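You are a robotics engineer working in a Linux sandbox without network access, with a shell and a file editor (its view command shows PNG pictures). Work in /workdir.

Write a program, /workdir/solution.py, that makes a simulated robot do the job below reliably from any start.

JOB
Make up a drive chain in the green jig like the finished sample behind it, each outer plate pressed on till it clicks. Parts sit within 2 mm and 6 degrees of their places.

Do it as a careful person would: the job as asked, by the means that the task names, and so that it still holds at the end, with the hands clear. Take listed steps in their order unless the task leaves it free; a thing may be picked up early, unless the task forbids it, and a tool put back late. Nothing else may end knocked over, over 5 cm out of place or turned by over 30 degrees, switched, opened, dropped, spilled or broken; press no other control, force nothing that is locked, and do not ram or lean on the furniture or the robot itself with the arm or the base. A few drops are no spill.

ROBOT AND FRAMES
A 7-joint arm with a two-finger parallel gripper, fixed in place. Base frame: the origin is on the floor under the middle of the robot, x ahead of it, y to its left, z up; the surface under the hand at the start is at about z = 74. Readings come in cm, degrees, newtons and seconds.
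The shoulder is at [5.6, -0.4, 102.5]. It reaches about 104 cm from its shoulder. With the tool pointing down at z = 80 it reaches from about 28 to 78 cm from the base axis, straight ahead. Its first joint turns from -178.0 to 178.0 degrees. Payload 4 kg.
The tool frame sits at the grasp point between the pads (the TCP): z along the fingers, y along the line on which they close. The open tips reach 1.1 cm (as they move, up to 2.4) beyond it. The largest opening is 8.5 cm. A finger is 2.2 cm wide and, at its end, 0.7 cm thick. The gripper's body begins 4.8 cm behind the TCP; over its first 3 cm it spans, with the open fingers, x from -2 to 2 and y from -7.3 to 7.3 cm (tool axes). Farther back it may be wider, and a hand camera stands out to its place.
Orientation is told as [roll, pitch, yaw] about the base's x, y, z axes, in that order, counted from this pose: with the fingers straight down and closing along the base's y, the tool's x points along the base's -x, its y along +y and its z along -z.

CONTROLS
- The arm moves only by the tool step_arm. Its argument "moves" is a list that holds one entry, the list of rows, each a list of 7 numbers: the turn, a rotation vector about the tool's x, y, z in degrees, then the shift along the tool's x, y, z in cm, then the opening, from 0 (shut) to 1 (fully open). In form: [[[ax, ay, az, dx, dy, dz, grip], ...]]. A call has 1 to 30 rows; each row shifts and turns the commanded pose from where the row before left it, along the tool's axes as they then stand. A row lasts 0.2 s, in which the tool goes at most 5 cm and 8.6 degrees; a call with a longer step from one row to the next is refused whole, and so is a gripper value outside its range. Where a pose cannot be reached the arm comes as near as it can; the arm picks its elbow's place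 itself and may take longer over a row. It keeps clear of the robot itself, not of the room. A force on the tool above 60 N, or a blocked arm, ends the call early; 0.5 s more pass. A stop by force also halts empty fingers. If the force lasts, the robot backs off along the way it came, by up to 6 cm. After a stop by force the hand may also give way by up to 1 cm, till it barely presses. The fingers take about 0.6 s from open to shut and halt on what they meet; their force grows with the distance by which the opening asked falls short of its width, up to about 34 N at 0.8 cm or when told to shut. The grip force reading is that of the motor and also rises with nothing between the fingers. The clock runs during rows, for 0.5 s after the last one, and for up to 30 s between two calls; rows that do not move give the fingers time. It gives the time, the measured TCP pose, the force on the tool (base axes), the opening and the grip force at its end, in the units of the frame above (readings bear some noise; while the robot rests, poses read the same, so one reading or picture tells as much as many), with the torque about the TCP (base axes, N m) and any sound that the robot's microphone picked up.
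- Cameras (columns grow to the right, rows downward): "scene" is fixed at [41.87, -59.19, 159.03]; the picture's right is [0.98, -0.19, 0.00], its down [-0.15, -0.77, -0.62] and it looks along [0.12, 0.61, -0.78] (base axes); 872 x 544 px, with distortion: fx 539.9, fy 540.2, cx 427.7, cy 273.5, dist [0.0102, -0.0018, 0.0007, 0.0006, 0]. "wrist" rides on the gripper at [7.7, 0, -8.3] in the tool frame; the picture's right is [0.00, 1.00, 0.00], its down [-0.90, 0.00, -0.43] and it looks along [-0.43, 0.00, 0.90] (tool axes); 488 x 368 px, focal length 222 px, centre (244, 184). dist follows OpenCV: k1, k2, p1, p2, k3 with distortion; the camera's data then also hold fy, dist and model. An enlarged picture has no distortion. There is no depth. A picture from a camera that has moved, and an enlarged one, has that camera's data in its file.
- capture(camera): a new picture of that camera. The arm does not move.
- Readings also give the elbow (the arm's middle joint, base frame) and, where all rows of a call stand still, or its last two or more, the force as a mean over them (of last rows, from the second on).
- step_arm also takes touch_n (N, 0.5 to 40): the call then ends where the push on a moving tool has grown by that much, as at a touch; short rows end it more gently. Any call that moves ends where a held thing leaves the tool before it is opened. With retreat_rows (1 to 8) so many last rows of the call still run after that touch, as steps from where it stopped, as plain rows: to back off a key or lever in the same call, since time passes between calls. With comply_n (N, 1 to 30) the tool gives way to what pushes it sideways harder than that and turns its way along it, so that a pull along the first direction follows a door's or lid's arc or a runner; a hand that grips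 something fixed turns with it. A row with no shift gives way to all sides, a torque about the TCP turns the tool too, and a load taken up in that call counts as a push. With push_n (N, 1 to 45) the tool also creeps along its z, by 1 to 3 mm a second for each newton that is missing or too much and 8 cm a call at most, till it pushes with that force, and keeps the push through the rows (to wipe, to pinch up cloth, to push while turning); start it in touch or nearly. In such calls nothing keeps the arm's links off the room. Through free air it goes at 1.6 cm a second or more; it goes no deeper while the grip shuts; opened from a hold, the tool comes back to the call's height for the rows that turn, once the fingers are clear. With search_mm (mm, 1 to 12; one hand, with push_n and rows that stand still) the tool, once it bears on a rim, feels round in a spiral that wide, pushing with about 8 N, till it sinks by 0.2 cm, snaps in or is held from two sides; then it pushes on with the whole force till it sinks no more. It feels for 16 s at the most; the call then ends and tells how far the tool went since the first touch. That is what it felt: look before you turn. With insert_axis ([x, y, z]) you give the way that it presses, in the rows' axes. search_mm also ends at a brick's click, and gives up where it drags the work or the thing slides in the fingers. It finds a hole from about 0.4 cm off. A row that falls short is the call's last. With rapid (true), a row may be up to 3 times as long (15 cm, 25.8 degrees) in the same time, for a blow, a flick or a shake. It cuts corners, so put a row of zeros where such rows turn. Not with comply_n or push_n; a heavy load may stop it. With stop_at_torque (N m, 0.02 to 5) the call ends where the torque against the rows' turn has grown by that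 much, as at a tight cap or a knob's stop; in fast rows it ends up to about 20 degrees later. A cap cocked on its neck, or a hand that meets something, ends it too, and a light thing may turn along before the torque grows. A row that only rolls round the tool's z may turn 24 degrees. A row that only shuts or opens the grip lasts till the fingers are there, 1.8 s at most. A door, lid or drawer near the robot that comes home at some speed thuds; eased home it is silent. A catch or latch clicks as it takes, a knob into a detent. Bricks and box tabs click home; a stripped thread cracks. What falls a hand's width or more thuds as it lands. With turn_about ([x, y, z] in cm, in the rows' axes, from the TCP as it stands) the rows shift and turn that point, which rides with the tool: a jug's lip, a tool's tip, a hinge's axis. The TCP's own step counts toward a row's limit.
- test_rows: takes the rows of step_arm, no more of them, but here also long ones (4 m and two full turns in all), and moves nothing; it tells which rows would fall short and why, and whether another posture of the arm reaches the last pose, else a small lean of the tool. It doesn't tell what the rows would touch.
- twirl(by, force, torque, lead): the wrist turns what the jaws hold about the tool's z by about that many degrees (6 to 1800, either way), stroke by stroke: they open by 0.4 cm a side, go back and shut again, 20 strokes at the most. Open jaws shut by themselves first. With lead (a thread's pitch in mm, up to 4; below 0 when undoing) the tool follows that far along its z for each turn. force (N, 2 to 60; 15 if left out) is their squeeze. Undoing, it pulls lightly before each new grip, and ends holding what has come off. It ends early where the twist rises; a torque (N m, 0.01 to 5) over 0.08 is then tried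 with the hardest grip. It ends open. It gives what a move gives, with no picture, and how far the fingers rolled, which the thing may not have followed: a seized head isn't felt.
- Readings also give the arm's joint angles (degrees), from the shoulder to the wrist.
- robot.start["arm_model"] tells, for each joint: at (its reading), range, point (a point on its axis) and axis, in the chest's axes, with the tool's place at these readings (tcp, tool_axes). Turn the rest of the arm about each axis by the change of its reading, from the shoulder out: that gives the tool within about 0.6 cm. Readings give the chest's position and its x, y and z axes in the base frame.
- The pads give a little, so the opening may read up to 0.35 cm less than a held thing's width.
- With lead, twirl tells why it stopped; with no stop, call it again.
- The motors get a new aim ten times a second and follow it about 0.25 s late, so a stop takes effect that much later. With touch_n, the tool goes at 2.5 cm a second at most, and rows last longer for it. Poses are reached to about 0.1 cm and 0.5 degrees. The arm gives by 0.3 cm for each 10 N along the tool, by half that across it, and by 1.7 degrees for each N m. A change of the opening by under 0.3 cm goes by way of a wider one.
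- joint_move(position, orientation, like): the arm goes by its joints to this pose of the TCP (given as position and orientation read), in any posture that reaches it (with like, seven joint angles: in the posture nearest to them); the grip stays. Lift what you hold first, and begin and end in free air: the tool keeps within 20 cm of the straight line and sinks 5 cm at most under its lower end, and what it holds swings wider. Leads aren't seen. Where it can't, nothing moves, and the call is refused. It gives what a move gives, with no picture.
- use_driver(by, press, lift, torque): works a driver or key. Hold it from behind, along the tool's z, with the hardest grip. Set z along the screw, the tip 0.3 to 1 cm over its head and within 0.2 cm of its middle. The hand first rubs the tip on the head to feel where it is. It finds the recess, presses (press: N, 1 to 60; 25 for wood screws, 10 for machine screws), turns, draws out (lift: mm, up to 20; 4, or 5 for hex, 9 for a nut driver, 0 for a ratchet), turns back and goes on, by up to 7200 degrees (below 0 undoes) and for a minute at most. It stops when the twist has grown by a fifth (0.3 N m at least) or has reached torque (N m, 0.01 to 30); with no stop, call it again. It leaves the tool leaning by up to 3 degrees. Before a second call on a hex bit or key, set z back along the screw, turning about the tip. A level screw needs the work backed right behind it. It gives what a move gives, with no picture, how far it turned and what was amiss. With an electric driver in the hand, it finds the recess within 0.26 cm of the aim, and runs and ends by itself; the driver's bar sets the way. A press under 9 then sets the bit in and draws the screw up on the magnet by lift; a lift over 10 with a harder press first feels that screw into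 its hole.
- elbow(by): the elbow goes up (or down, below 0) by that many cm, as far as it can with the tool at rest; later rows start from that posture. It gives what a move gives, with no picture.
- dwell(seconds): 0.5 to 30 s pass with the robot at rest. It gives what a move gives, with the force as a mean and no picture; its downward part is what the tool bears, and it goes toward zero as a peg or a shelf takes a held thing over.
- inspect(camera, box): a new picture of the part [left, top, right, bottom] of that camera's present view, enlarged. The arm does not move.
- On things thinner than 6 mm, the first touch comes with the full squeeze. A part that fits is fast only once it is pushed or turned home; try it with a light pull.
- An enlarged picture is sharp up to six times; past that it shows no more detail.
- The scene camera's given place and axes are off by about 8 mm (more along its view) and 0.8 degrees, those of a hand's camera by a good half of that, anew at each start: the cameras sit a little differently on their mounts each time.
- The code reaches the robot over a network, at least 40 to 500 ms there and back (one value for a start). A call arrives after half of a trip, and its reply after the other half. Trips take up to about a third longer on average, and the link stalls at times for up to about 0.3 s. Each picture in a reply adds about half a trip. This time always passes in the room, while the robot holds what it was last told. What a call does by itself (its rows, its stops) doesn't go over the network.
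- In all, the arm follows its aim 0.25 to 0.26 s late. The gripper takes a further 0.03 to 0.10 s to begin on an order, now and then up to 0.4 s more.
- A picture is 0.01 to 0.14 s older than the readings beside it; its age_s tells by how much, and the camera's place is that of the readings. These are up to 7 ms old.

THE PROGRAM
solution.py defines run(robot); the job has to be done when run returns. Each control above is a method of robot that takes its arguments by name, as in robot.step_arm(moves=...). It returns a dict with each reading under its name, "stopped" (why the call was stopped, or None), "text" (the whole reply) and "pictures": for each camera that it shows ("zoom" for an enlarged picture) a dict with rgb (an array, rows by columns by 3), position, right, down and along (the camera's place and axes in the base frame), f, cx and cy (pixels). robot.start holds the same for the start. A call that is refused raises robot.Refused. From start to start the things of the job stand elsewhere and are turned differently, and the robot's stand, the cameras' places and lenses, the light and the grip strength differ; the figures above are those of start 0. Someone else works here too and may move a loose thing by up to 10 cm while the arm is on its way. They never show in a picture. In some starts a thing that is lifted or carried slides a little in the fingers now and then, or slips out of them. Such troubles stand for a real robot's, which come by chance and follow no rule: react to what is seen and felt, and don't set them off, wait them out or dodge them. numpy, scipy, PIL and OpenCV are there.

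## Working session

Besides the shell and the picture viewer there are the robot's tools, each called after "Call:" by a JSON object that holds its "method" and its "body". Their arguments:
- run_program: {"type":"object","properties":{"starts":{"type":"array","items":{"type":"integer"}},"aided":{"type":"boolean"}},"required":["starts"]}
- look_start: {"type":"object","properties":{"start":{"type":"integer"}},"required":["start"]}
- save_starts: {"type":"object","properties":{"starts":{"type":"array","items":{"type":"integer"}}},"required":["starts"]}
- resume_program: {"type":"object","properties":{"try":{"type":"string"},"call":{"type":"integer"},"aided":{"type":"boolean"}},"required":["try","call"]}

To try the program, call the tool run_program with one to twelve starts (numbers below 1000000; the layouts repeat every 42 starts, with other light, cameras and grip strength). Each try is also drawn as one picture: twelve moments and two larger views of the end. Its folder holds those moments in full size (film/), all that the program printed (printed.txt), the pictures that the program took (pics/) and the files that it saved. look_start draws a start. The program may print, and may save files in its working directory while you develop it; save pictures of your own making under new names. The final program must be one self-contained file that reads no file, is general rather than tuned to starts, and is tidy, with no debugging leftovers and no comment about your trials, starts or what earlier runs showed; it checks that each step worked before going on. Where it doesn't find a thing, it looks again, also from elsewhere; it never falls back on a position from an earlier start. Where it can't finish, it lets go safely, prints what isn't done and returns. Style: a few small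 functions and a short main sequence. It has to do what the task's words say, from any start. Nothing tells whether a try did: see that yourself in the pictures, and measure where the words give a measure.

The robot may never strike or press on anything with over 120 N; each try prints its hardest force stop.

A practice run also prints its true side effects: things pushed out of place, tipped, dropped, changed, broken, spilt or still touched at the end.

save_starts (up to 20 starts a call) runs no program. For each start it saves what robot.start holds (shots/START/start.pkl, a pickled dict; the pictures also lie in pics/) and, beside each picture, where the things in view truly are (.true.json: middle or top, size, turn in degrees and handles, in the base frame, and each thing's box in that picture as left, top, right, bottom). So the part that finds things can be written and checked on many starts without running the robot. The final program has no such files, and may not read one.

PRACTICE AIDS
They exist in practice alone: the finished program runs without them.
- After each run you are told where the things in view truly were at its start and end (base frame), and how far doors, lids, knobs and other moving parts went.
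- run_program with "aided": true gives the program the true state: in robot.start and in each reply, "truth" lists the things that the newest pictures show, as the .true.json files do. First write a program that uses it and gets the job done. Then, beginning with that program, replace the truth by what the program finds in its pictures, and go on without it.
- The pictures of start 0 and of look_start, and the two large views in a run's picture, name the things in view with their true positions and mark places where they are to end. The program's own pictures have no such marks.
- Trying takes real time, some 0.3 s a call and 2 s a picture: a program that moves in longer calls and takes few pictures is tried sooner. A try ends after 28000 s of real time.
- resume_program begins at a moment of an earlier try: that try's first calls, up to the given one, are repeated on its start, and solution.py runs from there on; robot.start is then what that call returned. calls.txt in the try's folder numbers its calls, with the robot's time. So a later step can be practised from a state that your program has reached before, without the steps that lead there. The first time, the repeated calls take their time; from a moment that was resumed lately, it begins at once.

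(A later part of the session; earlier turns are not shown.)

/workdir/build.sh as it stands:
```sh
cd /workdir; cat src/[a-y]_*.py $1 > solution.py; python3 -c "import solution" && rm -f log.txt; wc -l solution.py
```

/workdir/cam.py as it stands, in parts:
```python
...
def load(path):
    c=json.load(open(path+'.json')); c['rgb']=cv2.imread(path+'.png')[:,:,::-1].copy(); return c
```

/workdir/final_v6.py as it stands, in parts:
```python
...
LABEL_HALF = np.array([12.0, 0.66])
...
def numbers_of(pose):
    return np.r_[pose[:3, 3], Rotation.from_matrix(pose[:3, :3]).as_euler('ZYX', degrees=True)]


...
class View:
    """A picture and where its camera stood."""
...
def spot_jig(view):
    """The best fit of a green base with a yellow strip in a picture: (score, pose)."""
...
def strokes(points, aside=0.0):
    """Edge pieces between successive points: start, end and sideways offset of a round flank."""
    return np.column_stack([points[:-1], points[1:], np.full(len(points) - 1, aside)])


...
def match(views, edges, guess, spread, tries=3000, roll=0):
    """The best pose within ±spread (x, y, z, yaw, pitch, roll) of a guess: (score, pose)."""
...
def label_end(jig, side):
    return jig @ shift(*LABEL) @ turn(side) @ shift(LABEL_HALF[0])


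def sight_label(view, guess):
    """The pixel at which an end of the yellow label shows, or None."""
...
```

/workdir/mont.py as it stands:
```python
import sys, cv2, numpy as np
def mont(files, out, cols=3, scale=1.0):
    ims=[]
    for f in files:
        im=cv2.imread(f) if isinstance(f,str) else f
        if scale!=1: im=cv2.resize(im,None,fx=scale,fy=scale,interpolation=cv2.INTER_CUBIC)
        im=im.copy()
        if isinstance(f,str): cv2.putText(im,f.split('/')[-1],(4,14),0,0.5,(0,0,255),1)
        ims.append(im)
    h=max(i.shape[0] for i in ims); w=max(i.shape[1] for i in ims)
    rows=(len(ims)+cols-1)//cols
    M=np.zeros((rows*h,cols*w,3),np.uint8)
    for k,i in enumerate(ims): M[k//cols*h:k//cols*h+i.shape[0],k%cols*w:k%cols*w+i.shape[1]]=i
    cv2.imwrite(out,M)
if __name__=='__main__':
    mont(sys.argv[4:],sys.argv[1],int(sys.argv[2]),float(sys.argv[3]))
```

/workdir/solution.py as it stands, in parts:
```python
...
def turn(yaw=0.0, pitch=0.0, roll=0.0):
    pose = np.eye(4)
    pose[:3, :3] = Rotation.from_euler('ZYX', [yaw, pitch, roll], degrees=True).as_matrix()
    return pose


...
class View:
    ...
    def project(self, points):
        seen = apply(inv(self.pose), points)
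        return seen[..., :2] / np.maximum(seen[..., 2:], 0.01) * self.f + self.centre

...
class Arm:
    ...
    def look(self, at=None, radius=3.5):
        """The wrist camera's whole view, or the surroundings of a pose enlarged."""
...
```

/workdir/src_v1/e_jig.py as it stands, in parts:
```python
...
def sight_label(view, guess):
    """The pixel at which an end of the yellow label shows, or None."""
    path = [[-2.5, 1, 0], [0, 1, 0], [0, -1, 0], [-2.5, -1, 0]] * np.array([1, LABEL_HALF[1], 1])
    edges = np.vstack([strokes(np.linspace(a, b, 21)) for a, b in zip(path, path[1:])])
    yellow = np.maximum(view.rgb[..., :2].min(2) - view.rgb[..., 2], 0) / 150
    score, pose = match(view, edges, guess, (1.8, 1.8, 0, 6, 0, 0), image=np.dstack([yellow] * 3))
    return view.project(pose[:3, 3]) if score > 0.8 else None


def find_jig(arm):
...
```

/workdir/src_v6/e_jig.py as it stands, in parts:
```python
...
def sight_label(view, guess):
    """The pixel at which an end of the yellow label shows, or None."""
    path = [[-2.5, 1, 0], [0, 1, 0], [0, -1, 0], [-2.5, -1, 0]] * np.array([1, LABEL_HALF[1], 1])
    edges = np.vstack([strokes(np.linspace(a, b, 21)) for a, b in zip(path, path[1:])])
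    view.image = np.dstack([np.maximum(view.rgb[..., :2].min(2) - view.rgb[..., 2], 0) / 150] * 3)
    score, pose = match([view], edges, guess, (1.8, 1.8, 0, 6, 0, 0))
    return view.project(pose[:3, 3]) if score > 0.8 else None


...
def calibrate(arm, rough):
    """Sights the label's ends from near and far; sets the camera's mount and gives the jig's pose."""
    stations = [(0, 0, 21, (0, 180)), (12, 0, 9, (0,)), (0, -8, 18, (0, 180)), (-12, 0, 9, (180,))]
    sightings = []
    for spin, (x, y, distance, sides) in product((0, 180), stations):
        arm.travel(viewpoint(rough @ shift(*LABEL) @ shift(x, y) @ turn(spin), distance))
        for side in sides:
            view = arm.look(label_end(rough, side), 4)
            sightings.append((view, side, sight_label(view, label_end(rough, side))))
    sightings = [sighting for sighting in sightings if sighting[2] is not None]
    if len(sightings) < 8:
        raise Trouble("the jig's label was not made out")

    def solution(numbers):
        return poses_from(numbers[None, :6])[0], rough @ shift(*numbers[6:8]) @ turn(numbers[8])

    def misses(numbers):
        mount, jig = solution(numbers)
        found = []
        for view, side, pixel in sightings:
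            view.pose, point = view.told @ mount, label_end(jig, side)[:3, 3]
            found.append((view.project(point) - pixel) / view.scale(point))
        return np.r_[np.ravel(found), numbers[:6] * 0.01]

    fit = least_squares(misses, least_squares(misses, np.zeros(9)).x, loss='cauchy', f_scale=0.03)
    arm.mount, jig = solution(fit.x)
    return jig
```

Call:
{"method": "run_program", "body": {"starts": [1167,1209,1017,1018,1019,1020,1021,1022,1023,1024,1025,1026]}}

```text
start 1167: the program ran to its end; ended at 940 s after 560 calls; force stops 0; side effects: none; picture: runs/028_start1167/film.png
truly, at the start (base frame, cm): pin link middle [36.7, 43.9, 75.1], turned 169.0 degrees; pin link middle [46.6, 28.7, 75.1], turned 107.0 degrees; pin link middle [56.8, 54.7, 75.1], turned 128.0 degrees; pin link middle [43.7, 58.5, 75.1], turned -123.0 degrees; pin link middle [40.6, 34.8, 75.1], turned -39.0 degrees; roller link middle [50.3, 5.8, 74.7], turned -83.0 degrees; roller link middle [85.1, 16.4, 74.7], turned 12.0 degrees; roller link middle [73.2, 24.3, 74.7], turned -68.0 degrees; roller link middle [49.9, -4.1, 74.7], turned 74.0 degrees; roller link middle [43.4, 19.3, 74.7], turned 146.0 degrees; roller link middle [67.7, 9.6, 74.7], turned 114.0 degrees; outer plate middle [58.5, 39.8, 75.3], turned -99.0 degrees; outer plate middle [57.5, 33.2, 75.3], turned -99.0 degrees; outer plate middle [56.5, 26.7, 75.3], turned -99.0 degrees; outer plate middle [55.5, 20.2, 75.3], turned -99.0 degrees; outer plate middle [54.4, 13.7, 75.3], turned -99.0 degrees
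truly, at the end (base frame, cm): pin link middle [64.0, 23.2, 77.5], turned 90.0 degrees; pin link middle [64.0, 34.6, 77.5], turned 91.0 degrees; pin link middle [64.0, 27.0, 77.5], turned 90.0 degrees; pin link middle [64.0, 19.3, 77.5], turned -90.0 degrees; pin link middle [64.0, 30.8, 77.5], turned -90.0 degrees; roller link middle [64.0, 25.1, 77.4], turned -91.0 degrees; roller link middle [64.0, 17.4, 77.4], turned -89.0 degrees; roller link middle [64.0, 36.5, 77.4], turned 89.0 degrees; roller link middle [64.0, 21.3, 77.4], turned 89.0 degrees; roller link middle [64.0, 28.9, 77.4], turned 90.0 degrees; roller link middle [64.0, 32.7, 77.4], turned -90.0 degrees; outer plate middle [64.0, 19.3, 78.2], turned -90.0 degrees; outer plate middle [64.0, 34.6, 78.2], turned -89.0 degrees; outer plate middle [64.0, 30.8, 78.2], turned -90.0 degrees; outer plate middle [64.0, 27.0, 78.2], turned -90.0 degrees; outer plate middle [64.0, 23.2, 78.2], turned -89.0 degrees
The chain is made up.

start 1209: the program ran to its end; ended at 808 s after 604 calls; force stops 0; side effects: none; picture: runs/028_start1209/film.png
truly, at the start (base frame, cm): pin link middle [36.7, 43.9, 75.1], turned 169.0 degrees; pin link middle [46.6, 28.7, 75.1], turned 107.0 degrees; pin link middle [56.8, 54.7, 75.1], turned 128.0 degrees; pin link middle [43.7, 58.5, 75.1], turned -123.0 degrees; pin link middle [40.6, 34.8, 75.1], turned -39.0 degrees; roller link middle [50.3, 5.8, 74.7], turned -83.0 degrees; roller link middle [85.1, 16.4, 74.7], turned 12.0 degrees; roller link middle [73.2, 24.3, 74.7], turned -68.0 degrees; roller link middle [49.9, -4.1, 74.7], turned 74.0 degrees; roller link middle [43.4, 19.3, 74.7], turned 146.0 degrees; roller link middle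 [67.7, 9.6, 74.7], turned 114.0 degrees; outer plate middle [58.5, 39.8, 75.3], turned -99.0 degrees; outer plate middle [57.5, 33.2, 75.3], turned -99.0 degrees; outer plate middle [56.5, 26.7, 75.3], turned -99.0 degrees; outer plate middle [55.5, 20.2, 75.3], turned -99.0 degrees; outer plate middle [54.4, 13.7, 75.3], turned -99.0 degrees
truly, at the end (base frame, cm): pin link middle [64.0, 23.2, 77.5], turned -90.0 degrees; pin link middle [64.0, 34.6, 77.5], turned 90.0 degrees; pin link middle [64.0, 27.0, 77.5], turned 90.0 degrees; pin link middle [64.0, 19.4, 77.5], turned -90.0 degrees; pin link middle [64.0, 30.8, 77.5], turned 90.0 degrees; roller link middle [64.0, 25.1, 77.4], turned -90.0 degrees; roller link middle [64.0, 17.5, 77.4], turned 92.0 degrees; roller link middle [64.0, 36.5, 77.4], turned -91.0 degrees; roller link middle [64.0, 21.3, 77.4], turned 90.0 degrees; roller link middle [64.0, 28.9, 77.4], turned -91.0 degrees; roller link middle [64.0, 32.7, 77.4], turned -91.0 degrees; outer plate middle [64.0, 19.4, 78.2], turned -90.0 degrees; outer plate middle [64.0, 34.6, 78.2], turned -90.0 degrees; outer plate middle [64.0, 30.8, 78.2], turned -90.0 degrees; outer plate middle [64.0, 27.0, 78.2], turned -90.0 degrees; outer plate middle [64.0, 23.2, 78.2], turned -90.0 degrees
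Trying again: the fingers shut beside the roller link
Trying again: a part slipped out of the fingers
The chain is made up.

start 1017: the program ran to its end; ended at 1479 s after 834 calls; force stops 0; side effects: none; picture: runs/028_start1017/film.png
truly, at the start (base frame, cm): pin link middle [70.3, 7.2, 75.1], turned 40.0 degrees; pin link middle [71.0, 47.3, 75.1], turned -19.0 degrees; pin link middle [51.5, 43.2, 75.1], turned -82.0 degrees; pin link middle [70.5, 34.5, 75.1], turned 58.0 degrees; pin link middle [58.3, 11.7, 75.1], turned 109.0 degrees; roller link middle [68.5, -18.5, 74.7], turned -175.0 degrees; roller link middle [84.0, -10.1, 74.7], turned 140.0 degrees; roller link middle [69.7, 15.0, 74.7], turned 45.0 degrees; roller link middle [72.5, -4.3, 74.7], turned 65.0 degrees; roller link middle [56.7, -13.2, 74.7], turned 46.0 degrees; roller link middle [40.4, -11.0, 74.7], turned 138.0 degrees; outer plate middle [52.8, 28.1, 75.3], turned -90.0 degrees; outer plate middle [52.8, 21.5, 75.3], turned -90.0 degrees; outer plate middle [52.8, 14.9, 75.3], turned -90.0 degrees; outer plate middle [52.8, 8.3, 75.3], turned -90.0 degrees; outer plate middle [52.8, 1.7, 75.3], turned -90.0 degrees
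truly, at the end (base frame, cm): pin link middle [64.0, 19.6, 77.5], turned 90.0 degrees; pin link middle [64.0, 8.2, 77.5], turned 90.0 degrees; pin link middle [64.0, 4.4, 77.5], turned 90.0 degrees; pin link middle [64.0, 15.8, 77.5], turned 90.0 degrees; pin link middle [64.0, 12.0, 77.5], turned 90.0 degrees; roller link middle [64.0, 6.3, 77.4], turned 90.0 degrees; roller link middle [64.0, 10.1, 77.4], turned 90.0 degrees; roller link middle [64.0, 21.5, 77.4], turned -90.0 degrees; roller link middle [64.0, 17.7, 77.4], turned 90.0 degrees; roller link middle [64.0, 13.9, 77.4], turned 90.0 degrees; roller link middle [64.0, 2.4, 77.3], turned 90.0 degrees; outer plate middle [64.0, 4.4, 78.2], turned -90.0 degrees; outer plate middle [64.0, 19.6, 78.2], turned -90.0 degrees; outer plate middle [64.0, 15.8, 78.2], turned -90.0 degrees; outer plate middle [64.0, 12.0, 78.2], turned -90.0 degrees; outer plate middle [64.0, 8.2, 78.2], turned -90.0 degrees
Trying again: a part slipped out of the fingers
Trying again: a part slipped out of the fingers
Trying again: the pin link does not stand where it was put down
The chain is made up.

start 1018: the program ran to its end; ended at 860 s after 538 calls; force stops 0; side effects: none; picture: runs/028_start1018/film.png
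truly, at the start (base frame, cm): pin link middle [50.2, 23.4, 75.1], turned 14.0 degrees; pin link middle [61.8, 39.5, 75.1], turned 48.0 degrees; pin link middle [50.7, 38.1, 75.1], turned 82.0 degrees; pin link middle [69.2, 42.0, 75.1], turned 178.0 degrees; pin link middle [58.1, 26.8, 75.1], turned 166.0 degrees; roller link middle [68.7, -7.9, 74.7], turned 33.0 degrees; roller link middle [56.3, -23.5, 74.7], turned -58.0 degrees; roller link middle [66.4, -14.0, 74.7], turned -142.0 degrees; roller link middle [72.9, -16.9, 74.7], turned -18.0 degrees; roller link middle [68.6, -0.7, 74.7], turned -92.0 degrees; roller link middle [87.3, -17.1, 74.7], turned -52.0 degrees; outer plate middle [55.6, 16.2, 75.3], turned -84.0 degrees; outer plate middle [56.3, 9.6, 75.3], turned -84.0 degrees; outer plate middle [57.0, 3.0, 75.3], turned -84.0 degrees; outer plate middle [57.7, -3.5, 75.3], turned -84.0 degrees; outer plate middle [58.5, -10.1, 75.3], turned -84.0 degrees
truly, at the end (base frame, cm): pin link middle [64.0, 10.8, 77.5], turned -90.0 degrees; pin link middle [64.0, 7.0, 77.5], turned -90.0 degrees; pin link middle [64.0, 3.2, 77.5], turned -90.0 degrees; pin link middle [64.0, -0.6, 77.5], turned 90.0 degrees; roller link middle [64.0, 12.7, 77.4], turned 89.0 degrees; roller link middle [64.0, 1.3, 77.4], turned -90.0 degrees; roller link middle [64.0, 8.9, 77.4], turned -90.0 degrees; roller link middle [64.0, 5.1, 77.4], turned -90.0 degrees; roller link middle [64.0, 16.5, 77.4], turned -90.0 degrees; roller link middle [64.0, -2.5, 77.4], turned -90.0 degrees; outer plate middle [64.0, 14.6, 78.2], turned -90.0 degrees; outer plate middle [64.0, 10.8, 78.2], turned -90.0 degrees; outer plate middle [64.0, 7.0, 78.2], turned -90.0 degrees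; outer plate middle [64.0, 3.2, 78.2], turned -90.0 degrees; outer plate middle [64.0, -0.6, 78.2], turned -90.0 degrees; plate rail middle [57.0, 3.0, 74.6], turned -84.0 degrees
Trying again: a part slipped out of the fingers
The chain is made up.

start 1019: the program ran to its end; ended at 671 s after 503 calls; force stops 0; side effects: none; picture: runs/028_start1019/film.png
truly, at the start (base frame, cm): pin link middle [66.9, 34.9, 75.1], turned 76.0 degrees; pin link middle [69.4, 27.5, 75.1], turned -3.0 degrees; pin link middle [48.6, 5.2, 75.1], turned 164.0 degrees; pin link middle [73.5, 21.3, 75.1], turned -53.0 degrees; pin link middle [53.0, 11.8, 75.1], turned 160.0 degrees; roller link middle [69.3, -17.5, 74.7], turned -79.0 degrees; roller link middle [60.7, -25.5, 74.7], turned -53.0 degrees; roller link middle [54.5, 17.2, 74.7], turned -63.0 degrees; roller link middle [87.4, -27.6, 74.7], turned 69.0 degrees; roller link middle [46.0, -7.7, 74.7], turned 104.0 degrees; roller link middle [77.6, -2.9, 74.7], turned -32.0 degrees; outer plate middle [62.1, 16.0, 75.3], turned -95.0 degrees; outer plate middle [61.5, 9.5, 75.3], turned -95.0 degrees; outer plate middle [61.0, 2.9, 75.3], turned -95.0 degrees; outer plate middle [60.4, -3.7, 75.3], turned -95.0 degrees; outer plate middle [59.8, -10.3, 75.3], turned -95.0 degrees
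truly, at the end (base frame, cm): pin link middle [69.0, -5.6, 77.5], turned -90.0 degrees; pin link middle [69.0, -1.8, 77.5], turned -90.0 degrees; pin link middle [69.0, 2.0, 77.5], turned 90.0 degrees; pin link middle [69.0, 9.6, 77.5], turned 90.0 degrees; pin link middle [69.0, 5.8, 77.5], turned 89.0 degrees; roller link middle [69.0, 3.9, 77.4], turned 89.0 degrees; roller link middle [69.0, -3.7, 77.4], turned -90.0 degrees; roller link middle [69.0, 11.6, 77.4], turned -90.0 degrees; roller link middle [69.0, -7.5, 77.4], turned 90.0 degrees; roller link middle [69.0, 0.1, 77.4], turned 91.0 degrees; roller link middle [69.0, 7.7, 77.4], turned 89.0 degrees; outer plate middle [69.0, -5.6, 78.2], turned -90.0 degrees; outer plate middle [69.0, 9.6, 78.2], turned -90.0 degrees; outer plate middle [69.0, 5.8, 78.2], turned -90.0 degrees; outer plate middle [69.0, 2.0, 78.2], turned -90.0 degrees; outer plate middle [69.0, -1.8, 78.2], turned -90.0 degrees
Trying again: a part slipped out of the fingers
The chain is made up.

start 1020: the program ran to its end; ended at 60 s after 38 calls; force stops 0; side effects: none; picture: runs/028_start1020/film.png
truly, at the start (base frame, cm): pin link middle [72.8, 30.3, 75.1], turned -95.0 degrees; pin link middle [74.3, 15.9, 75.1], turned -92.0 degrees; pin link middle [52.0, 34.4, 75.1], turned -162.0 degrees; pin link middle [53.3, 45.1, 75.1], turned 155.0 degrees; pin link middle [67.6, 34.7, 75.1], turned 4.0 degrees; roller link middle [91.6, -11.7, 74.7], turned -95.0 degrees; roller link middle [60.8, -21.1, 74.7], turned 41.0 degrees; roller link middle [77.9, -6.5, 74.7], turned 168.0 degrees; roller link middle [45.7, -14.4, 74.7], turned -161.0 degrees; roller link middle [64.2, -4.6, 74.7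], turned 119.0 degrees; roller link middle [74.2, 6.8, 74.7], turned 67.0 degrees; outer plate middle [57.6, 34.2, 75.3], turned -81.0 degrees; outer plate middle [58.6, 27.7, 75.3], turned -81.0 degrees; outer plate middle [59.6, 21.2, 75.3], turned -81.0 degrees; outer plate middle [60.6, 14.6, 75.3], turned -81.0 degrees; outer plate middle [61.6, 8.1, 75.3], turned -81.0 degrees
truly, at the end (base frame, cm): pin link middle [72.8, 30.3, 75.1], turned -95.0 degrees; pin link middle [74.3, 15.9, 75.1], turned -92.0 degrees; pin link middle [52.0, 34.4, 75.1], turned -162.0 degrees; pin link middle [53.3, 45.1, 75.1], turned 155.0 degrees; pin link middle [67.6, 34.7, 75.1], turned 4.0 degrees; roller link middle [91.6, -11.7, 74.7], turned -95.0 degrees; roller link middle [60.8, -21.1, 74.7], turned 41.0 degrees; roller link middle [77.9, -6.5, 74.7], turned 168.0 degrees; roller link middle [45.7, -14.4, 74.7], turned -161.0 degrees; roller link middle [64.2, -4.6, 74.7], turned 119.0 degrees; roller link middle [74.2, 6.8, 74.7], turned 67.0 degrees; outer plate middle [57.6, 34.2, 75.3], turned -81.0 degrees; outer plate middle [58.6, 27.7, 75.3], turned -81.0 degrees; outer plate middle [59.6, 21.2, 75.3], turned -81.0 degrees; outer plate middle [60.6, 14.6, 75.3], turned -81.0 degrees; outer plate middle [61.6, 8.1, 75.3], turned -81.0 degrees
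Stopped: the jig's label was not made out. Not fitted: {'pin link': 5, 'roller link': 6, 'outer plate': 5}

start 1021: the program ran to its end; ended at 581 s after 464 calls; force stops 0; side effects: none; picture: runs/028_start1021/film.png
truly, at the start (base frame, cm): pin link middle [66.1, 30.0, 75.1], turned 33.0 degrees; pin link middle [49.6, 36.7, 75.1], turned 8.0 degrees; pin link middle [52.9, 41.9, 75.1], turned -84.0 degrees; pin link middle [45.2, 18.4, 75.1], turned -112.0 degrees; pin link middle [63.3, 24.9, 75.1], turned -70.0 degrees; roller link middle [67.3, -14.6, 74.7], turned 37.0 degrees; roller link middle [78.8, -10.7, 74.7], turned 66.0 degrees; roller link middle [71.4, 1.1, 74.7], turned -14.0 degrees; roller link middle [72.3, -23.7, 74.7], turned -52.0 degrees; roller link middle [39.3, -6.2, 74.7], turned -114.0 degrees; roller link middle [43.6, -16.0, 74.7], turned 128.0 degrees; outer plate middle [58.2, 19.7, 75.3], turned -98.0 degrees; outer plate middle [57.3, 13.2, 75.3], turned -98.0 degrees; outer plate middle [56.4, 6.7, 75.3], turned -98.0 degrees; outer plate middle [55.5, 0.1, 75.3], turned -98.0 degrees; outer plate middle [54.6, -6.4, 75.3], turned -98.0 degrees
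truly, at the end (base frame, cm): pin link middle [64.0, 10.8, 77.5], turned 90.0 degrees; pin link middle [64.0, 3.2, 77.5], turned -90.0 degrees; pin link middle [64.0, -0.6, 77.5], turned -90.0 degrees; pin link middle [64.0, 7.0, 77.5], turned -90.0 degrees; pin link middle [64.0, 14.6, 77.5], turned -90.0 degrees; roller link middle [64.0, 12.7, 77.4], turned 89.0 degrees; roller link middle [64.0, 8.9, 77.4], turned 91.0 degrees; roller link middle [64.0, 16.5, 77.3], turned 90.0 degrees; roller link middle [64.0, 1.3, 77.4], turned -90.0 degrees; roller link middle [64.0, 5.1, 77.4], turned -90.0 degrees; roller link middle [64.0, -2.6, 77.4], turned 90.0 degrees; outer plate middle [64.0, -0.6, 78.2], turned -90.0 degrees; outer plate middle [64.0, 14.6, 78.2], turned -90.0 degrees; outer plate middle [64.0, 10.8, 78.2], turned -90.0 degrees; outer plate middle [64.0, 7.0, 78.2], turned -90.0 degrees; outer plate middle [64.0, 3.2, 78.2], turned -90.0 degrees
The chain is made up.

start 1022: the program ran to its end; ended at 661 s after 473 calls; force stops 0; side effects: none; picture: runs/028_start1022/film.png
truly, at the start (base frame, cm): pin link middle [65.6, 30.0, 75.1], turned 80.0 degrees; pin link middle [46.8, 6.1, 75.1], turned -155.0 degrees; pin link middle [75.2, -1.2, 75.1], turned 58.0 degrees; pin link middle [74.8, 13.5, 75.1], turned -25.0 degrees; pin link middle [42.8, 20.5, 75.1], turned 101.0 degrees; roller link middle [40.2, -17.5, 74.7], turned 123.0 degrees; roller link middle [80.3, -16.5, 74.7], turned -160.0 degrees; roller link middle [51.3, 11.1, 74.7], turned 75.0 degrees; roller link middle [57.3, -34.7, 74.7], turned -62.0 degrees; roller link middle [65.6, -22.9, 74.7], turned -32.0 degrees; roller link middle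 [43.3, -2.9, 74.7], turned -130.0 degrees; outer plate middle [62.8, 14.9, 75.3], turned -94.0 degrees; outer plate middle [62.4, 8.3, 75.3], turned -94.0 degrees; outer plate middle [62.0, 1.7, 75.3], turned -94.0 degrees; outer plate middle [61.6, -4.9, 75.3], turned -94.0 degrees; outer plate middle [61.1, -11.5, 75.3], turned -94.0 degrees
truly, at the end (base frame, cm): pin link middle [69.0, -1.8, 77.5], turned 90.0 degrees; pin link middle [69.0, 2.0, 77.5], turned -90.0 degrees; pin link middle [69.0, 5.8, 77.5], turned 90.0 degrees; pin link middle [69.0, -5.6, 77.5], turned 90.0 degrees; roller link middle [69.0, -3.7, 77.4], turned 90.0 degrees; roller link middle [69.0, 7.7, 77.4], turned -90.0 degrees; roller link middle [69.0, 11.5, 77.4], turned 91.0 degrees; roller link middle [69.0, -7.5, 77.3], turned -90.0 degrees; roller link middle [69.0, 0.1, 77.4], turned -91.0 degrees; roller link middle [69.0, 3.9, 77.4], turned -90.0 degrees; outer plate middle [69.0, -5.6, 78.2], turned -90.0 degrees; outer plate middle [69.0, 9.6, 78.2], turned -90.0 degrees; outer plate middle [69.0, 5.8, 78.2], turned -90.0 degrees; outer plate middle [69.0, 2.0, 78.2], turned -90.0 degrees; outer plate middle [69.0, -1.8, 78.2], turned -90.0 degrees; plate rail middle [62.0, 1.7, 74.6], turned -94.0 degrees
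Trying again: the fingers shut beside the pin link
The chain is made up.

start 1023: the program ran to its end; ended at 558 s after 474 calls; force stops 0; side effects: none; picture: runs/028_start1023/film.png
truly, at the start (base frame, cm): pin link middle [56.8, 32.5, 75.1], turned -162.0 degrees; pin link middle [75.5, 44.7, 75.1], turned 52.0 degrees; pin link middle [47.6, 38.5, 75.1], turned 123.0 degrees; pin link middle [63.2, 30.1, 75.1], turned 147.0 degrees; pin link middle [65.8, 37.4, 75.1], turned 142.0 degrees; roller link middle [75.8, 14.4, 74.7], turned 95.0 degrees; roller link middle [74.4, 1.8, 74.7], turned 64.0 degrees; roller link middle [60.2, -14.7, 74.7], turned 114.0 degrees; roller link middle [67.2, -7.8, 74.7], turned 52.0 degrees; roller link middle [51.0, 21.7, 74.7], turned -2.0 degrees; roller link middle [79.1, -1.4, 74.7], turned 90.0 degrees; outer plate middle [60.3, 22.4, 75.3], turned -89.0 degrees; outer plate middle [60.5, 15.8, 75.3], turned -89.0 degrees; outer plate middle [60.6, 9.2, 75.3], turned -89.0 degrees; outer plate middle [60.8, 2.6, 75.3], turned -89.0 degrees; outer plate middle [61.0, -4.0, 75.3], turned -89.0 degrees
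truly, at the end (base frame, cm): pin link middle [69.0, 15.8, 77.5], turned -90.0 degrees; pin link middle [69.0, 4.3, 77.5], turned 90.0 degrees; pin link middle [69.0, 8.2, 77.5], turned 90.0 degrees; pin link middle [69.0, 19.6, 77.5], turned -90.0 degrees; pin link middle [69.0, 12.0, 77.5], turned -90.0 degrees; roller link middle [69.0, 21.5, 77.3], turned 90.0 degrees; roller link middle [69.0, 17.7, 77.4], turned 90.0 degrees; roller link middle [69.0, 6.2, 77.4], turned 90.0 degrees; roller link middle [69.0, 10.1, 77.4], turned 90.0 degrees; roller link middle [69.0, 13.9, 77.4], turned 89.0 degrees; roller link middle [69.0, 2.4, 77.3], turned 90.0 degrees; outer plate middle [69.0, 19.6, 78.2], turned -90.0 degrees; outer plate middle [69.0, 15.8, 78.2], turned -90.0 degrees; outer plate middle [69.0, 12.0, 78.2], turned -90.0 degrees; outer plate middle [69.0, 8.2, 78.2], turned -90.0 degrees; outer plate middle [69.0, 4.3, 78.2], turned -91.0 degrees
The chain is made up.

start 1024: the program ran to its end; ended at 648 s after 497 calls; force stops 0; side effects: none; picture: runs/028_start1024/film.png
truly, at the start (base frame, cm): pin link middle [75.2, 8.5, 75.1], turned -21.0 degrees; pin link middle [68.9, 26.2, 75.1], turned 18.0 degrees; pin link middle [51.9, -8.9, 75.1], turned -64.0 degrees; pin link middle [84.3, 13.1, 75.1], turned 44.0 degrees; pin link middle [45.8, -2.8, 75.1], turned -174.0 degrees; roller link middle [78.2, -41.0, 74.7], turned 7.0 degrees; roller link middle [66.2, -30.6, 74.7], turned 169.0 degrees; roller link middle [69.5, -21.4, 74.7], turned 109.0 degrees; roller link middle [56.3, -33.8, 74.7], turned -16.0 degrees; roller link middle [54.1, -25.7, 74.7], turned -131.0 degrees; roller link middle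 [76.6, -27.4, 74.7], turned -133.0 degrees; outer plate middle [59.5, 10.2, 75.3], turned -90.0 degrees; outer plate middle [59.5, 3.6, 75.3], turned -90.0 degrees; outer plate middle [59.5, -3.0, 75.3], turned -90.0 degrees; outer plate middle [59.5, -9.6, 75.3], turned -90.0 degrees; outer plate middle [59.5, -16.2, 75.3], turned -90.0 degrees
truly, at the end (base frame, cm): pin link middle [69.0, 4.6, 77.5], turned 89.0 degrees; pin link middle [69.0, -10.6, 77.5], turned -89.0 degrees; pin link middle [69.0, -3.0, 77.5], turned -90.0 degrees; pin link middle [69.0, 0.8, 77.5], turned 91.0 degrees; pin link middle [69.0, -6.8, 77.5], turned 90.0 degrees; roller link middle [69.0, -12.5, 77.4], turned -90.0 degrees; roller link middle [69.0, -4.9, 77.4], turned 90.0 degrees; roller link middle [69.0, 6.5, 77.4], turned 90.0 degrees; roller link middle [69.0, -8.7, 77.4], turned -90.0 degrees; roller link middle [69.0, -1.1, 77.4], turned -90.0 degrees; roller link middle [69.0, 2.7, 77.4], turned -90.0 degrees; outer plate middle [69.0, -10.6, 78.2], turned -89.0 degrees; outer plate middle [69.0, 4.6, 78.2], turned -90.0 degrees; outer plate middle [69.0, 0.8, 78.2], turned -90.0 degrees; outer plate middle [69.0, -3.0, 78.2], turned -90.0 degrees; outer plate middle [69.0, -6.8, 78.2], turned -90.0 degrees
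The chain is made up.

start 1025: the program ran to its end; ended at 750 s after 515 calls; force stops 0; side effects: none; picture: runs/028_start1025/film.png
truly, at the start (base frame, cm): pin link middle [65.3, 39.0, 75.1], turned -78.0 degrees; pin link middle [72.2, 30.7, 75.1], turned 142.0 degrees; pin link middle [53.7, 19.6, 75.1], turned 33.0 degrees; pin link middle [64.8, 47.2, 75.1], turned -36.0 degrees; pin link middle [89.7, 33.7, 75.1], turned -132.0 degrees; roller link middle [51.7, 3.0, 74.7], turned 102.0 degrees; roller link middle [76.1, 15.6, 74.7], turned -141.0 degrees; roller link middle [63.7, -14.6, 74.7], turned -149.0 degrees; roller link middle [65.5, -23.2, 74.7], turned -133.0 degrees; roller link middle [56.7, -18.5, 74.7], turned -18.0 degrees; roller link middle [78.2, -9.7, 74.7], turned 69.0 degrees; outer plate middle [63.0, 22.4, 75.3], turned -89.0 degrees; outer plate middle [63.1, 15.8, 75.3], turned -89.0 degrees; outer plate middle [63.1, 9.2, 75.3], turned -89.0 degrees; outer plate middle [63.2, 2.6, 75.3], turned -89.0 degrees; outer plate middle [63.2, -4.0, 75.3], turned -89.0 degrees
truly, at the end (base frame, cm): pin link middle [69.0, 12.0, 77.5], turned -90.0 degrees; pin link middle [69.0, 4.3, 77.5], turned -90.0 degrees; pin link middle [69.0, 8.2, 77.5], turned 90.0 degrees; roller link middle [69.0, 17.7, 77.4], turned 90.0 degrees; roller link middle [69.0, 21.6, 77.3], turned 90.0 degrees; roller link middle [69.0, 10.1, 77.4], turned -90.0 degrees; roller link middle [69.0, 2.4, 77.4], turned 90.0 degrees; roller link middle [69.0, 6.3, 77.4], turned -90.0 degrees; roller link middle [69.0, 13.9, 77.4], turned 90.0 degrees; outer plate middle [69.0, 19.6, 78.2], turned -89.0 degrees; outer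 plate middle [69.0, 15.8, 78.2], turned -90.0 degrees; outer plate middle [69.0, 12.0, 78.2], turned -90.0 degrees; outer plate middle [69.0, 8.2, 78.2], turned -90.0 degrees; outer plate middle [69.0, 4.3, 78.2], turned -90.0 degrees; plate rail middle [63.1, 9.2, 74.6], turned -89.0 degrees
Trying again: a part slipped out of the fingers
The chain is made up.

start 1026: the program ran to its end; ended at 553 s after 440 calls; force stops 0; side effects: none; picture: runs/028_start1026/film.png
truly, at the start (base frame, cm): pin link middle [56.5, 35.1, 75.1], turned 49.0 degrees; pin link middle [39.6, 36.2, 75.1], turned 13.0 degrees; pin link middle [73.5, 14.1, 75.1], turned -101.0 degrees; pin link middle [68.8, 22.5, 75.1], turned -82.0 degrees; pin link middle [77.7, 32.2, 75.1], turned -72.0 degrees; roller link middle [47.3, -17.9, 74.7], turned -30.0 degrees; roller link middle [54.8, 29.1, 74.7], turned -65.0 degrees; roller link middle [71.0, 4.4, 74.7], turned 148.0 degrees; roller link middle [68.9, -28.7, 74.7], turned 174.0 degrees; roller link middle [41.6, -3.2, 74.7], turned -7.0 degrees; roller link middle [71.4, -6.9, 74.7], turned -28.0 degrees; outer plate middle [55.8, 18.8, 75.3], turned -90.0 degrees; outer plate middle [55.9, 12.2, 75.3], turned -90.0 degrees; outer plate middle [55.9, 5.6, 75.3], turned -90.0 degrees; outer plate middle [56.0, -1.0, 75.3], turned -90.0 degrees; outer plate middle [56.0, -7.6, 75.3], turned -90.0 degrees
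truly, at the end (base frame, cm): pin link middle [64.0, 12.0, 77.5], turned 89.0 degrees; pin link middle [64.0, 4.4, 77.5], turned 90.0 degrees; pin link middle [64.0, 15.8, 77.5], turned -90.0 degrees; pin link middle [64.0, 19.6, 77.5], turned -90.0 degrees; pin link middle [64.0, 8.2, 77.5], turned -90.0 degrees; roller link middle [64.0, 6.3, 77.4], turned -89.0 degrees; roller link middle [64.0, 21.5, 77.3], turned -90.0 degrees; roller link middle [64.0, 17.7, 77.4], turned -90.0 degrees; roller link middle [64.0, 2.4, 77.3], turned -90.0 degrees; roller link middle [64.0, 10.1, 77.4], turned 90.0 degrees; roller link middle [64.0, 13.9, 77.4], turned 90.0 degrees; outer plate middle [64.0, 19.6, 78.2], turned -90.0 degrees; outer plate middle [64.0, 15.8, 78.2], turned -91.0 degrees; outer plate middle [64.0, 12.0, 78.2], turned -91.0 degrees; outer plate middle [64.0, 8.2, 78.2], turned -90.0 degrees; outer plate middle [64.0, 4.4, 78.2], turned -90.0 degrees
The chain is made up.
```

```bash
cd /workdir; python3 - <<'E'
import glob
from mont import mont
fs=sorted(glob.glob('runs/028_start1020/pics/*.png')); print(len(fs))
mont(fs[1:15],'m.png',5,0.7)
E
```

```text
15
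```

View /workdir/m.png

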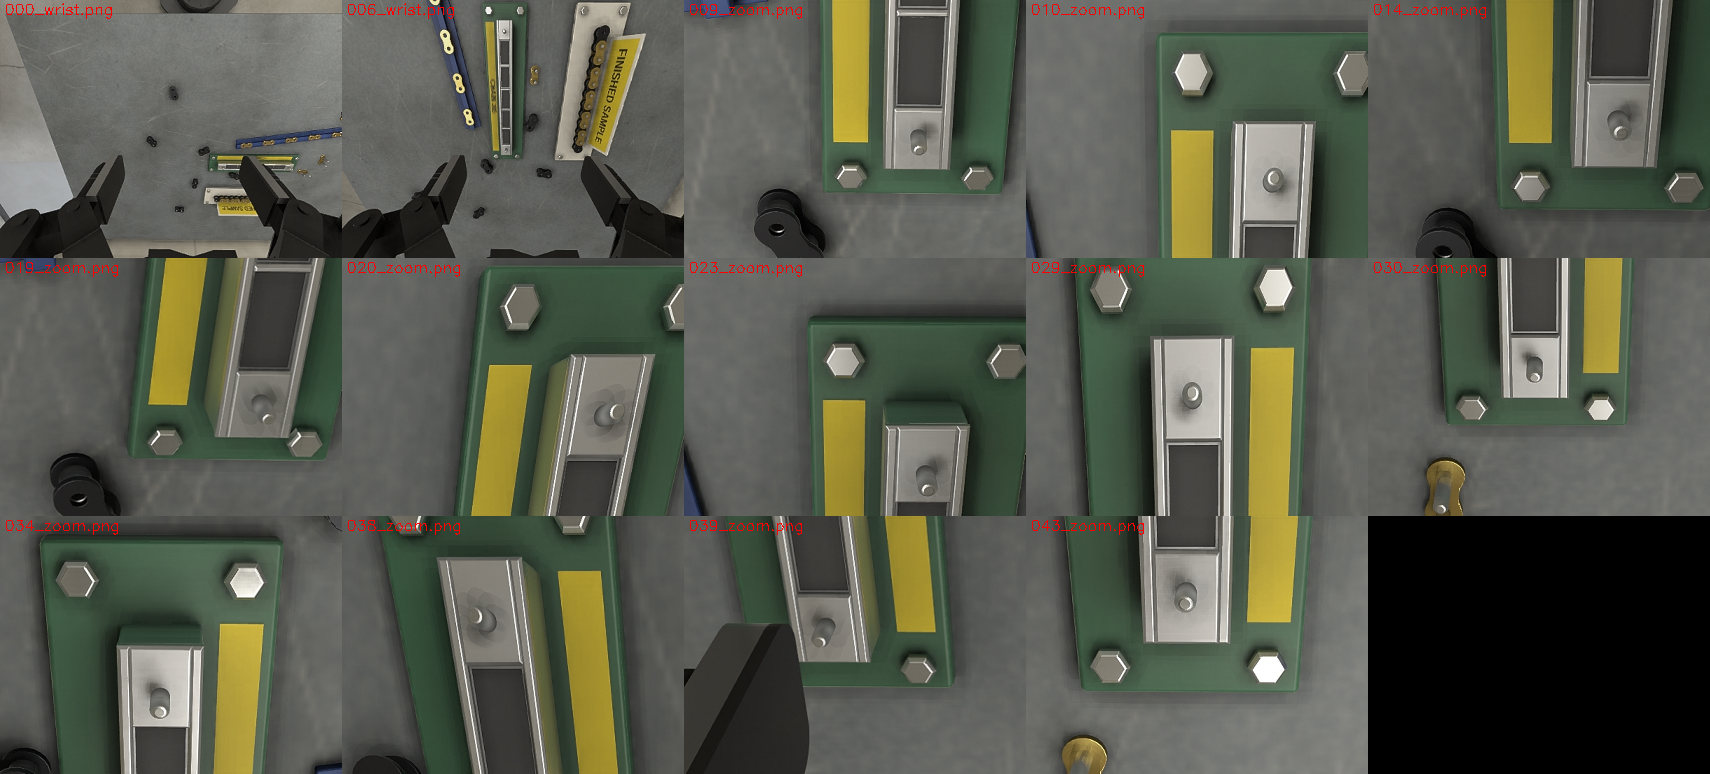

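```bash
cd /workdir; cat > t_lab.py <<'E'
import glob,json,sys,numpy as np,cv2
import final_v6 as S
def view(f):
    j=json.load(open(f.replace('.png','.json'))); j['rgb']=cv2.imread(f)[...,::-1]; return S.View(j,np.eye(4))
path = [[-2.5, 1, 0], [0, 1, 0], [0, -1, 0], [-2.5, -1, 0]] * np.array([1, S.LABEL_HALF[1], 1])
edges = np.vstack([S.strokes(np.linspace(a, b, 21)) for a, b in zip(path, path[1:])])
for run in sys.argv[1:]:
    fs=sorted(glob.glob(run+'/pics/*.png')); z=[f for f in fs if 'zoom' in f][:12]
    w=[f for f in fs if 'wrist' in f and f<z[0]][-1]
    sc,rough=S.spot_jig(view(w)); out=[]; ok=0; low=9
    for f,side in zip(z,[0,180,0,0,180,180]*2):
        v=view(f); g=S.label_end(rough,side); ok+=S.sight_label(v,g) is not None
        s,p=S.match([v],edges,g,(3.5,3.5,0,8,0,0),12000); low=min(low,s)
        out.append(S.numbers_of(np.linalg.inv(g)@p)[[0,1,3]])
    print(run[5:],'rough',round(float(sc),2),S.numbers_of(rough)[[0,1,3]].round(1),'ok',ok,'wide: low',round(float(low),2),'max off',abs(np.array(out)).max(0).round(1))
E
python3 t_lab.py runs/028* runs/024* runs/023* | sort -k12 | awk '{print}' | sed -E 's/ +/ /g'
```

```text
028_start1022 rough 0.53 [ 69. 2. -90.] ok 12 wide: low 1.03 max off [0.2 0.2 0.4]
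028_start1026 rough 0.51 [ 63.8 11.9 -90. ] ok 8 wide: low 0.7 max off [0.7 0.3 0.6]
023_start1036 rough 0.59 [ 63.9 1.9 -90. ] ok 9 wide: low 0.79 max off [0.8 0.5 0.4]
024_start1083 rough 0.58 [ 63.9 26.8 -90. ] ok 11 wide: low 0.8 max off [0.8 0.6 0.3]
024_start1014 rough 0.6 [ 69.5 12. -90. ] ok 12 wide: low 0.85 max off [0.5 0.8 0.3]
024_start1008 rough 0.61 [ 69.5 2.5 -90. ] ok 12 wide: low 0.86 max off [1.2 1.3 0.3]
023_start41 rough 0.66 [ 64.2 16.8 -90. ] ok 12 wide: low 0.89 max off [0.7 0.6 0.4]
023_start1035 rough 0.59 [ 63.5 -3.4 -90. ] ok 12 wide: low 0.89 max off [1. 1.2 0.3]
023_start40 rough 0.55 [ 68.9 7.6 -90. ] ok 11 wide: low 0.9 max off [1.9 0.5 0.8]
024_start1041 rough 0.44 [ 64.1 27. -90. ] ok 12 wide: low 0.92 max off [0.6 0.5 0.3]
028_start1023 rough 0.68 [ 69. 11.9 -90. ] ok 12 wide: low 0.93 max off [0.6 0.3 0.3]
028_start1167 rough 0.41 [ 64.5 26. -90. ] ok 8 wide: low 0.93 max off [2.2 0.9 0.7]
023_start1041 rough 0.44 [ 64.1 27. -90. ] ok 12 wide: low 0.94 max off [0.6 0.5 0.3]
023_start1031 rough 0.46 [ 64. -2.9 -90. ] ok 12 wide: low 0.96 max off [0.5 0.4 0.4]
024_start1013 rough 0.69 [ 68.8 12.2 -90. ] ok 12 wide: low 0.96 max off [0.7 0.5 0.3]
024_start1125 rough 0.54 [ 64.1 27.2 -90. ] ok 12 wide: low 0.97 max off [0.8 0.3 0.7]
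023_start1039 rough 0.46 [ 35.8 -54.5 -135. ] ok 12 wide: low 0.97 max off [0.8 0.5 0.3]
024_start1010 rough 0.57 [ 64.1 38. -90. ] ok 10 wide: low 0.97 max off [1.9 0.2 0.2]
024_start1009 rough 0.6 [ 63.6 7.2 -90. ] ok 12 wide: low 0.98 max off [0.5 0.9 0.4]
028_start1018 rough 0.62 [ 63.5 6.8 -90. ] ok 12 wide: low 0.99 max off [0.8 1. 0.3]
023_start1038 rough 0.6 [ 64.6 7.9 -90. ] ok 12 wide: low 0.99 max off [1.4 1.2 0.6]
028_start1024 rough 0.68 [ 69.2 -2.6 -90. ] ok 12 wide: low 1.0 max off [0.6 0.6 0.2]
028_start1017 rough 0.4 [ 64.3 11.5 -90. ] ok 12 wide: low 1.01 max off [1.3 0.4 0.3]
023_start1033 rough 0.64 [ 63.2 12.1 -90. ] ok 12 wide: low 1.02 max off [0.3 1.6 0.3]
024_start1011 rough 0.65 [ 64.5 1.9 -90. ] ok 12 wide: low 1.02 max off [0.5 1.1 0.8]
024_start1012 rough 0.65 [ 64. 17.5 -90. ] ok 12 wide: low 1.02 max off [0.9 0.3 0.4]
028_start1025 rough 0.67 [ 68.9 12.4 -90. ] ok 12 wide: low 1.02 max off [1. 0.2 0.3]
024_start1016 rough 0.65 [ 68.9 7.5 -90. ] ok 12 wide: low 1.03 max off [1. 0.3 0.4]
028_start1019 rough 0.58 [ 69. 1.9 -90. ] ok 12 wide: low 1.04 max off [0.3 0.3 0.4]
023_start1043 rough 0.62 [ 63.6 11.9 -90. ] ok 12 wide: low 1.04 max off [0.6 0.6 0.3]
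028_start1209 rough 0.61 [ 63.9 27.7 -90. ] ok 12 wide: low 1.04 max off [1. 0.3 0.3]
028_start1020 rough 0.63 [ 70.2 12.6 -90. ] ok 6 wide: low 1.04 max off [1. 2.3 0.3]
024_start1015 rough 0.52 [ 69. -2.6 -90. ] ok 12 wide: low 1.05 max off [1. 0.2 0.3]
023_start1046 rough 0.6 [ 69.1 11.8 -90. ] ok 12 wide: low 1.06 max off [0.5 0.4 0.3]
028_start1021 rough 0.65 [ 64. 6.8 -90. ] ok 12 wide: low 1.06 max off [0.6 0.3 0.7]
023_start1032 rough 0.71 [ 69.2 12.6 -90. ] ok 12 wide: low 1.06 max off [0.9 0.4 0.3]
```

```bash
cd /workdir; python3 - <<'E'
def sub(p,a,b):
    s=open(p).read(); assert s.count(a)==1,(p,a); open(p,'w').write(s.replace(a,b))
sub('src/e_jig.py',"""    view.image = np.dstack([np.maximum(view.rgb[..., :2].min(2) - view.rgb[..., 2], 0) / 150] * 3)
    score, pose = match([view], edges, guess, (1.8, 1.8, 0, 6, 0, 0))
    return view.project(pose[:3, 3]) if score > 0.8 else None
""","""    yellow = np.maximum(view.rgb[..., :2].min(2) - view.rgb[..., 2], 0)
    view.image = np.dstack([yellow / max(1.4 * np.percentile(yellow, 99), 40)] * 3)
    score, pose = match([view], edges, guess, (3.5, 3.5, 0, 8, 0, 0), 12000)
    return view.project(pose[:3, 3]) if score > 0.8 else None
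""")
sub('src/e_jig.py',"arm.look(label_end(rough, side), 4)","arm.look(label_end(rough, side), 4.5)")
E
sh build.sh; cat > t_lab.py <<'E'
import glob,json,sys,numpy as np,cv2
import solution as S
def view(f):
    j=json.load(open(f.replace('.png','.json'))); j['rgb']=cv2.imread(f)[...,::-1]; return S.View(j,np.eye(4))
got=[]; m=S.match
def spy(*a,**k): r=m(*a,**k); got.append(r[0]); return r
S.match=spy
for run in sys.argv[1:]:
    fs=sorted(glob.glob(run+'/pics/*.png')); z=[f for f in fs if 'zoom' in f][:12]
    w=[f for f in fs if 'wrist' in f and f<z[0]][-1]
    sc,rough=S.spot_jig(view(w)); got.clear()
    for f,side in zip(z,[0,180,0,0,180,180]*2):
        S.sight_label(view(f),S.label_end(rough,side)); S.sight_label(view(f),S.label_end(rough,side)@S.turn(180))
    print(run[14:],f'{min(got[0::2]):.2f}/{max(got[1::2]):.2f}',end='  ')
E
python3 t_lab.py runs/028* runs/024* runs/023*
```

```text
978 solution.py
1017 1.02/0.69  1018 0.99/0.70  1019 1.05/0.70  1020 1.04/0.72  1021 1.06/0.71  1022 1.02/0.70  1023 0.92/0.67  1024 1.00/0.69  1025 1.02/0.70  1026 0.70/0.56  1167 0.95/0.70  1209 1.04/0.72  1008 0.85/0.65  1009 0.98/0.68  1010 0.98/0.71  1011 1.02/0.71  1012 1.03/0.70  1013 0.96/0.67  1014 0.85/0.64  1015 1.05/0.72  1016 1.03/0.72  1041 0.93/0.67  1083 0.79/0.64  1125 0.96/0.67  1031 0.97/0.69  1032 1.06/0.73  1033 1.02/0.71  1035 0.89/0.68  1036 0.79/0.66  1038 1.00/0.69  1039 0.96/0.70  1041 0.95/0.66  1043 1.05/0.72  1046 1.05/0.73  40 0.91/0.67  41 0.90/0.64  
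```

```bash
cd /workdir; python3 - <<'E'
def sub(p,a,b):
    s=open(p).read(); assert s.count(a)==1,(p,a); open(p,'w').write(s.replace(a,b))
sub('src/e_jig.py',"""    yellow = np.maximum(view.rgb[..., :2].min(2) - view.rgb[..., 2], 0)
    view.image = np.dstack([yellow / max(1.4 * np.percentile(yellow, 99), 40)] * 3)
""","""    view.image = np.dstack([np.maximum(view.rgb[..., :2].min(2) - view.rgb[..., 2], 0) / 150] * 3)
""")
sub('src/e_jig.py',"if score > 0.8 else None","if score > 0.5 else None")
E
sh build.sh; cat > t_cal.py <<'E'
import glob,json,sys,numpy as np,cv2
import solution as S
def view(f):
    j=json.load(open(f.replace('.png','.json'))); j['rgb']=cv2.imread(f)[...,::-1]; return S.View(j,np.eye(4))
fits=[]; ls=S.least_squares
def spy(*a,**k): r=ls(*a,**k); fits.append(r); return r
S.least_squares=spy
class A:
    def __init__(s,z): s.z=iter(z)
    def travel(s,g): pass
    def look(s,*a): return view(next(s.z))
for run in sys.argv[1:]:
    fs=sorted(glob.glob(run+'/pics/*.png')); z=[f for f in fs if 'zoom' in f][:12]
    w=[f for f in fs if 'wrist' in f and f<z[0]][-1]
    jig=S.calibrate(A(z),S.spot_jig(view(w))[1]); r=np.sort(np.linalg.norm(fits[-1].fun[:-6].reshape(-1,2),axis=1))
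    print(run[14:],len(r),f'{r[8]:.3f} {r[-1]:.3f}',*S.numbers_of(jig)[[0,1,3]].round(2),end=' | ')
E
python3 t_cal.py runs/028* runs/024* runs/023*; python3 mont.py m.png 3 0.8 $(ls runs/028_start1026/pics/*zoom.png | head -3)
```

```text
977 solution.py
1017 12 0.022 0.037 64.04 12.0 -89.99 | 1018 12 0.020 0.040 64.01 6.98 -90.0 | 1019 12 0.023 0.036 68.98 1.96 -89.99 | 1020 12 0.017 0.020 69.02 12.0 -90.02 | 1021 12 0.017 0.034 63.95 6.98 -90.01 | 1022 12 0.018 0.025 69.02 2.0 -89.98 | 1023 12 0.023 0.081 68.95 12.03 -90.06 | 1024 12 0.023 0.043 68.98 -3.0 -90.04 | 1025 12 0.027 0.042 69.0 11.98 -89.96 | 1026 12 0.018 0.066 64.03 12.01 -90.02 | 1167 12 0.018 0.042 64.01 27.05 -89.93 | 1209 12 0.017 0.042 63.93 27.05 -90.0 | 1008 12 0.017 0.033 68.99 2.01 -90.07 | 1009 12 0.022 0.033 63.98 7.04 -89.97 | 1010 12 0.024 0.038 63.96 37.06 -89.98 | 1011 12 0.014 0.020 63.96 2.0 -90.03 | 1012 12 0.014 0.061 64.03 17.05 -89.97 | 1013 12 0.020 0.044 68.96 11.98 -90.0 | 1014 12 0.010 0.022 68.96 12.02 -90.05 | 1015 12 0.025 0.036 68.99 -3.01 -90.01 | 1016 12 0.011 0.017 69.06 7.02 -89.95 | 1041 12 0.024 0.037 63.97 27.04 -89.96 | 1083 12 0.015 0.026 63.98 27.02 -89.99 | 1125 12 0.017 0.031 64.01 27.01 -90.01 | 1031 12 0.016 0.024 64.08 -3.03 -90.02 | 1032 12 0.009 0.040 68.99 12.02 -89.98 | 1033 12 0.019 0.038 64.0 12.0 -90.0 | 1035 12 0.019 0.082 63.99 -3.05 -90.03 | 1036 12 0.023 0.044 63.95 2.05 -89.98 | 1038 12 0.022 0.032 64.0 7.04 -90.01 | 1039 12 0.020 0.077 36.05 -54.39 -134.96 | 1041 12 0.026 0.052 63.97 27.03 -90.01 | 1043 12 0.024 0.036 63.94 12.01 -90.01 | 1046 12 0.017 0.024 68.95 11.99 -90.03 | 40 12 0.017 0.044 68.98 7.04 -90.0 | 41 12 0.019 0.025 63.96 16.97 -90.0 | 
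```

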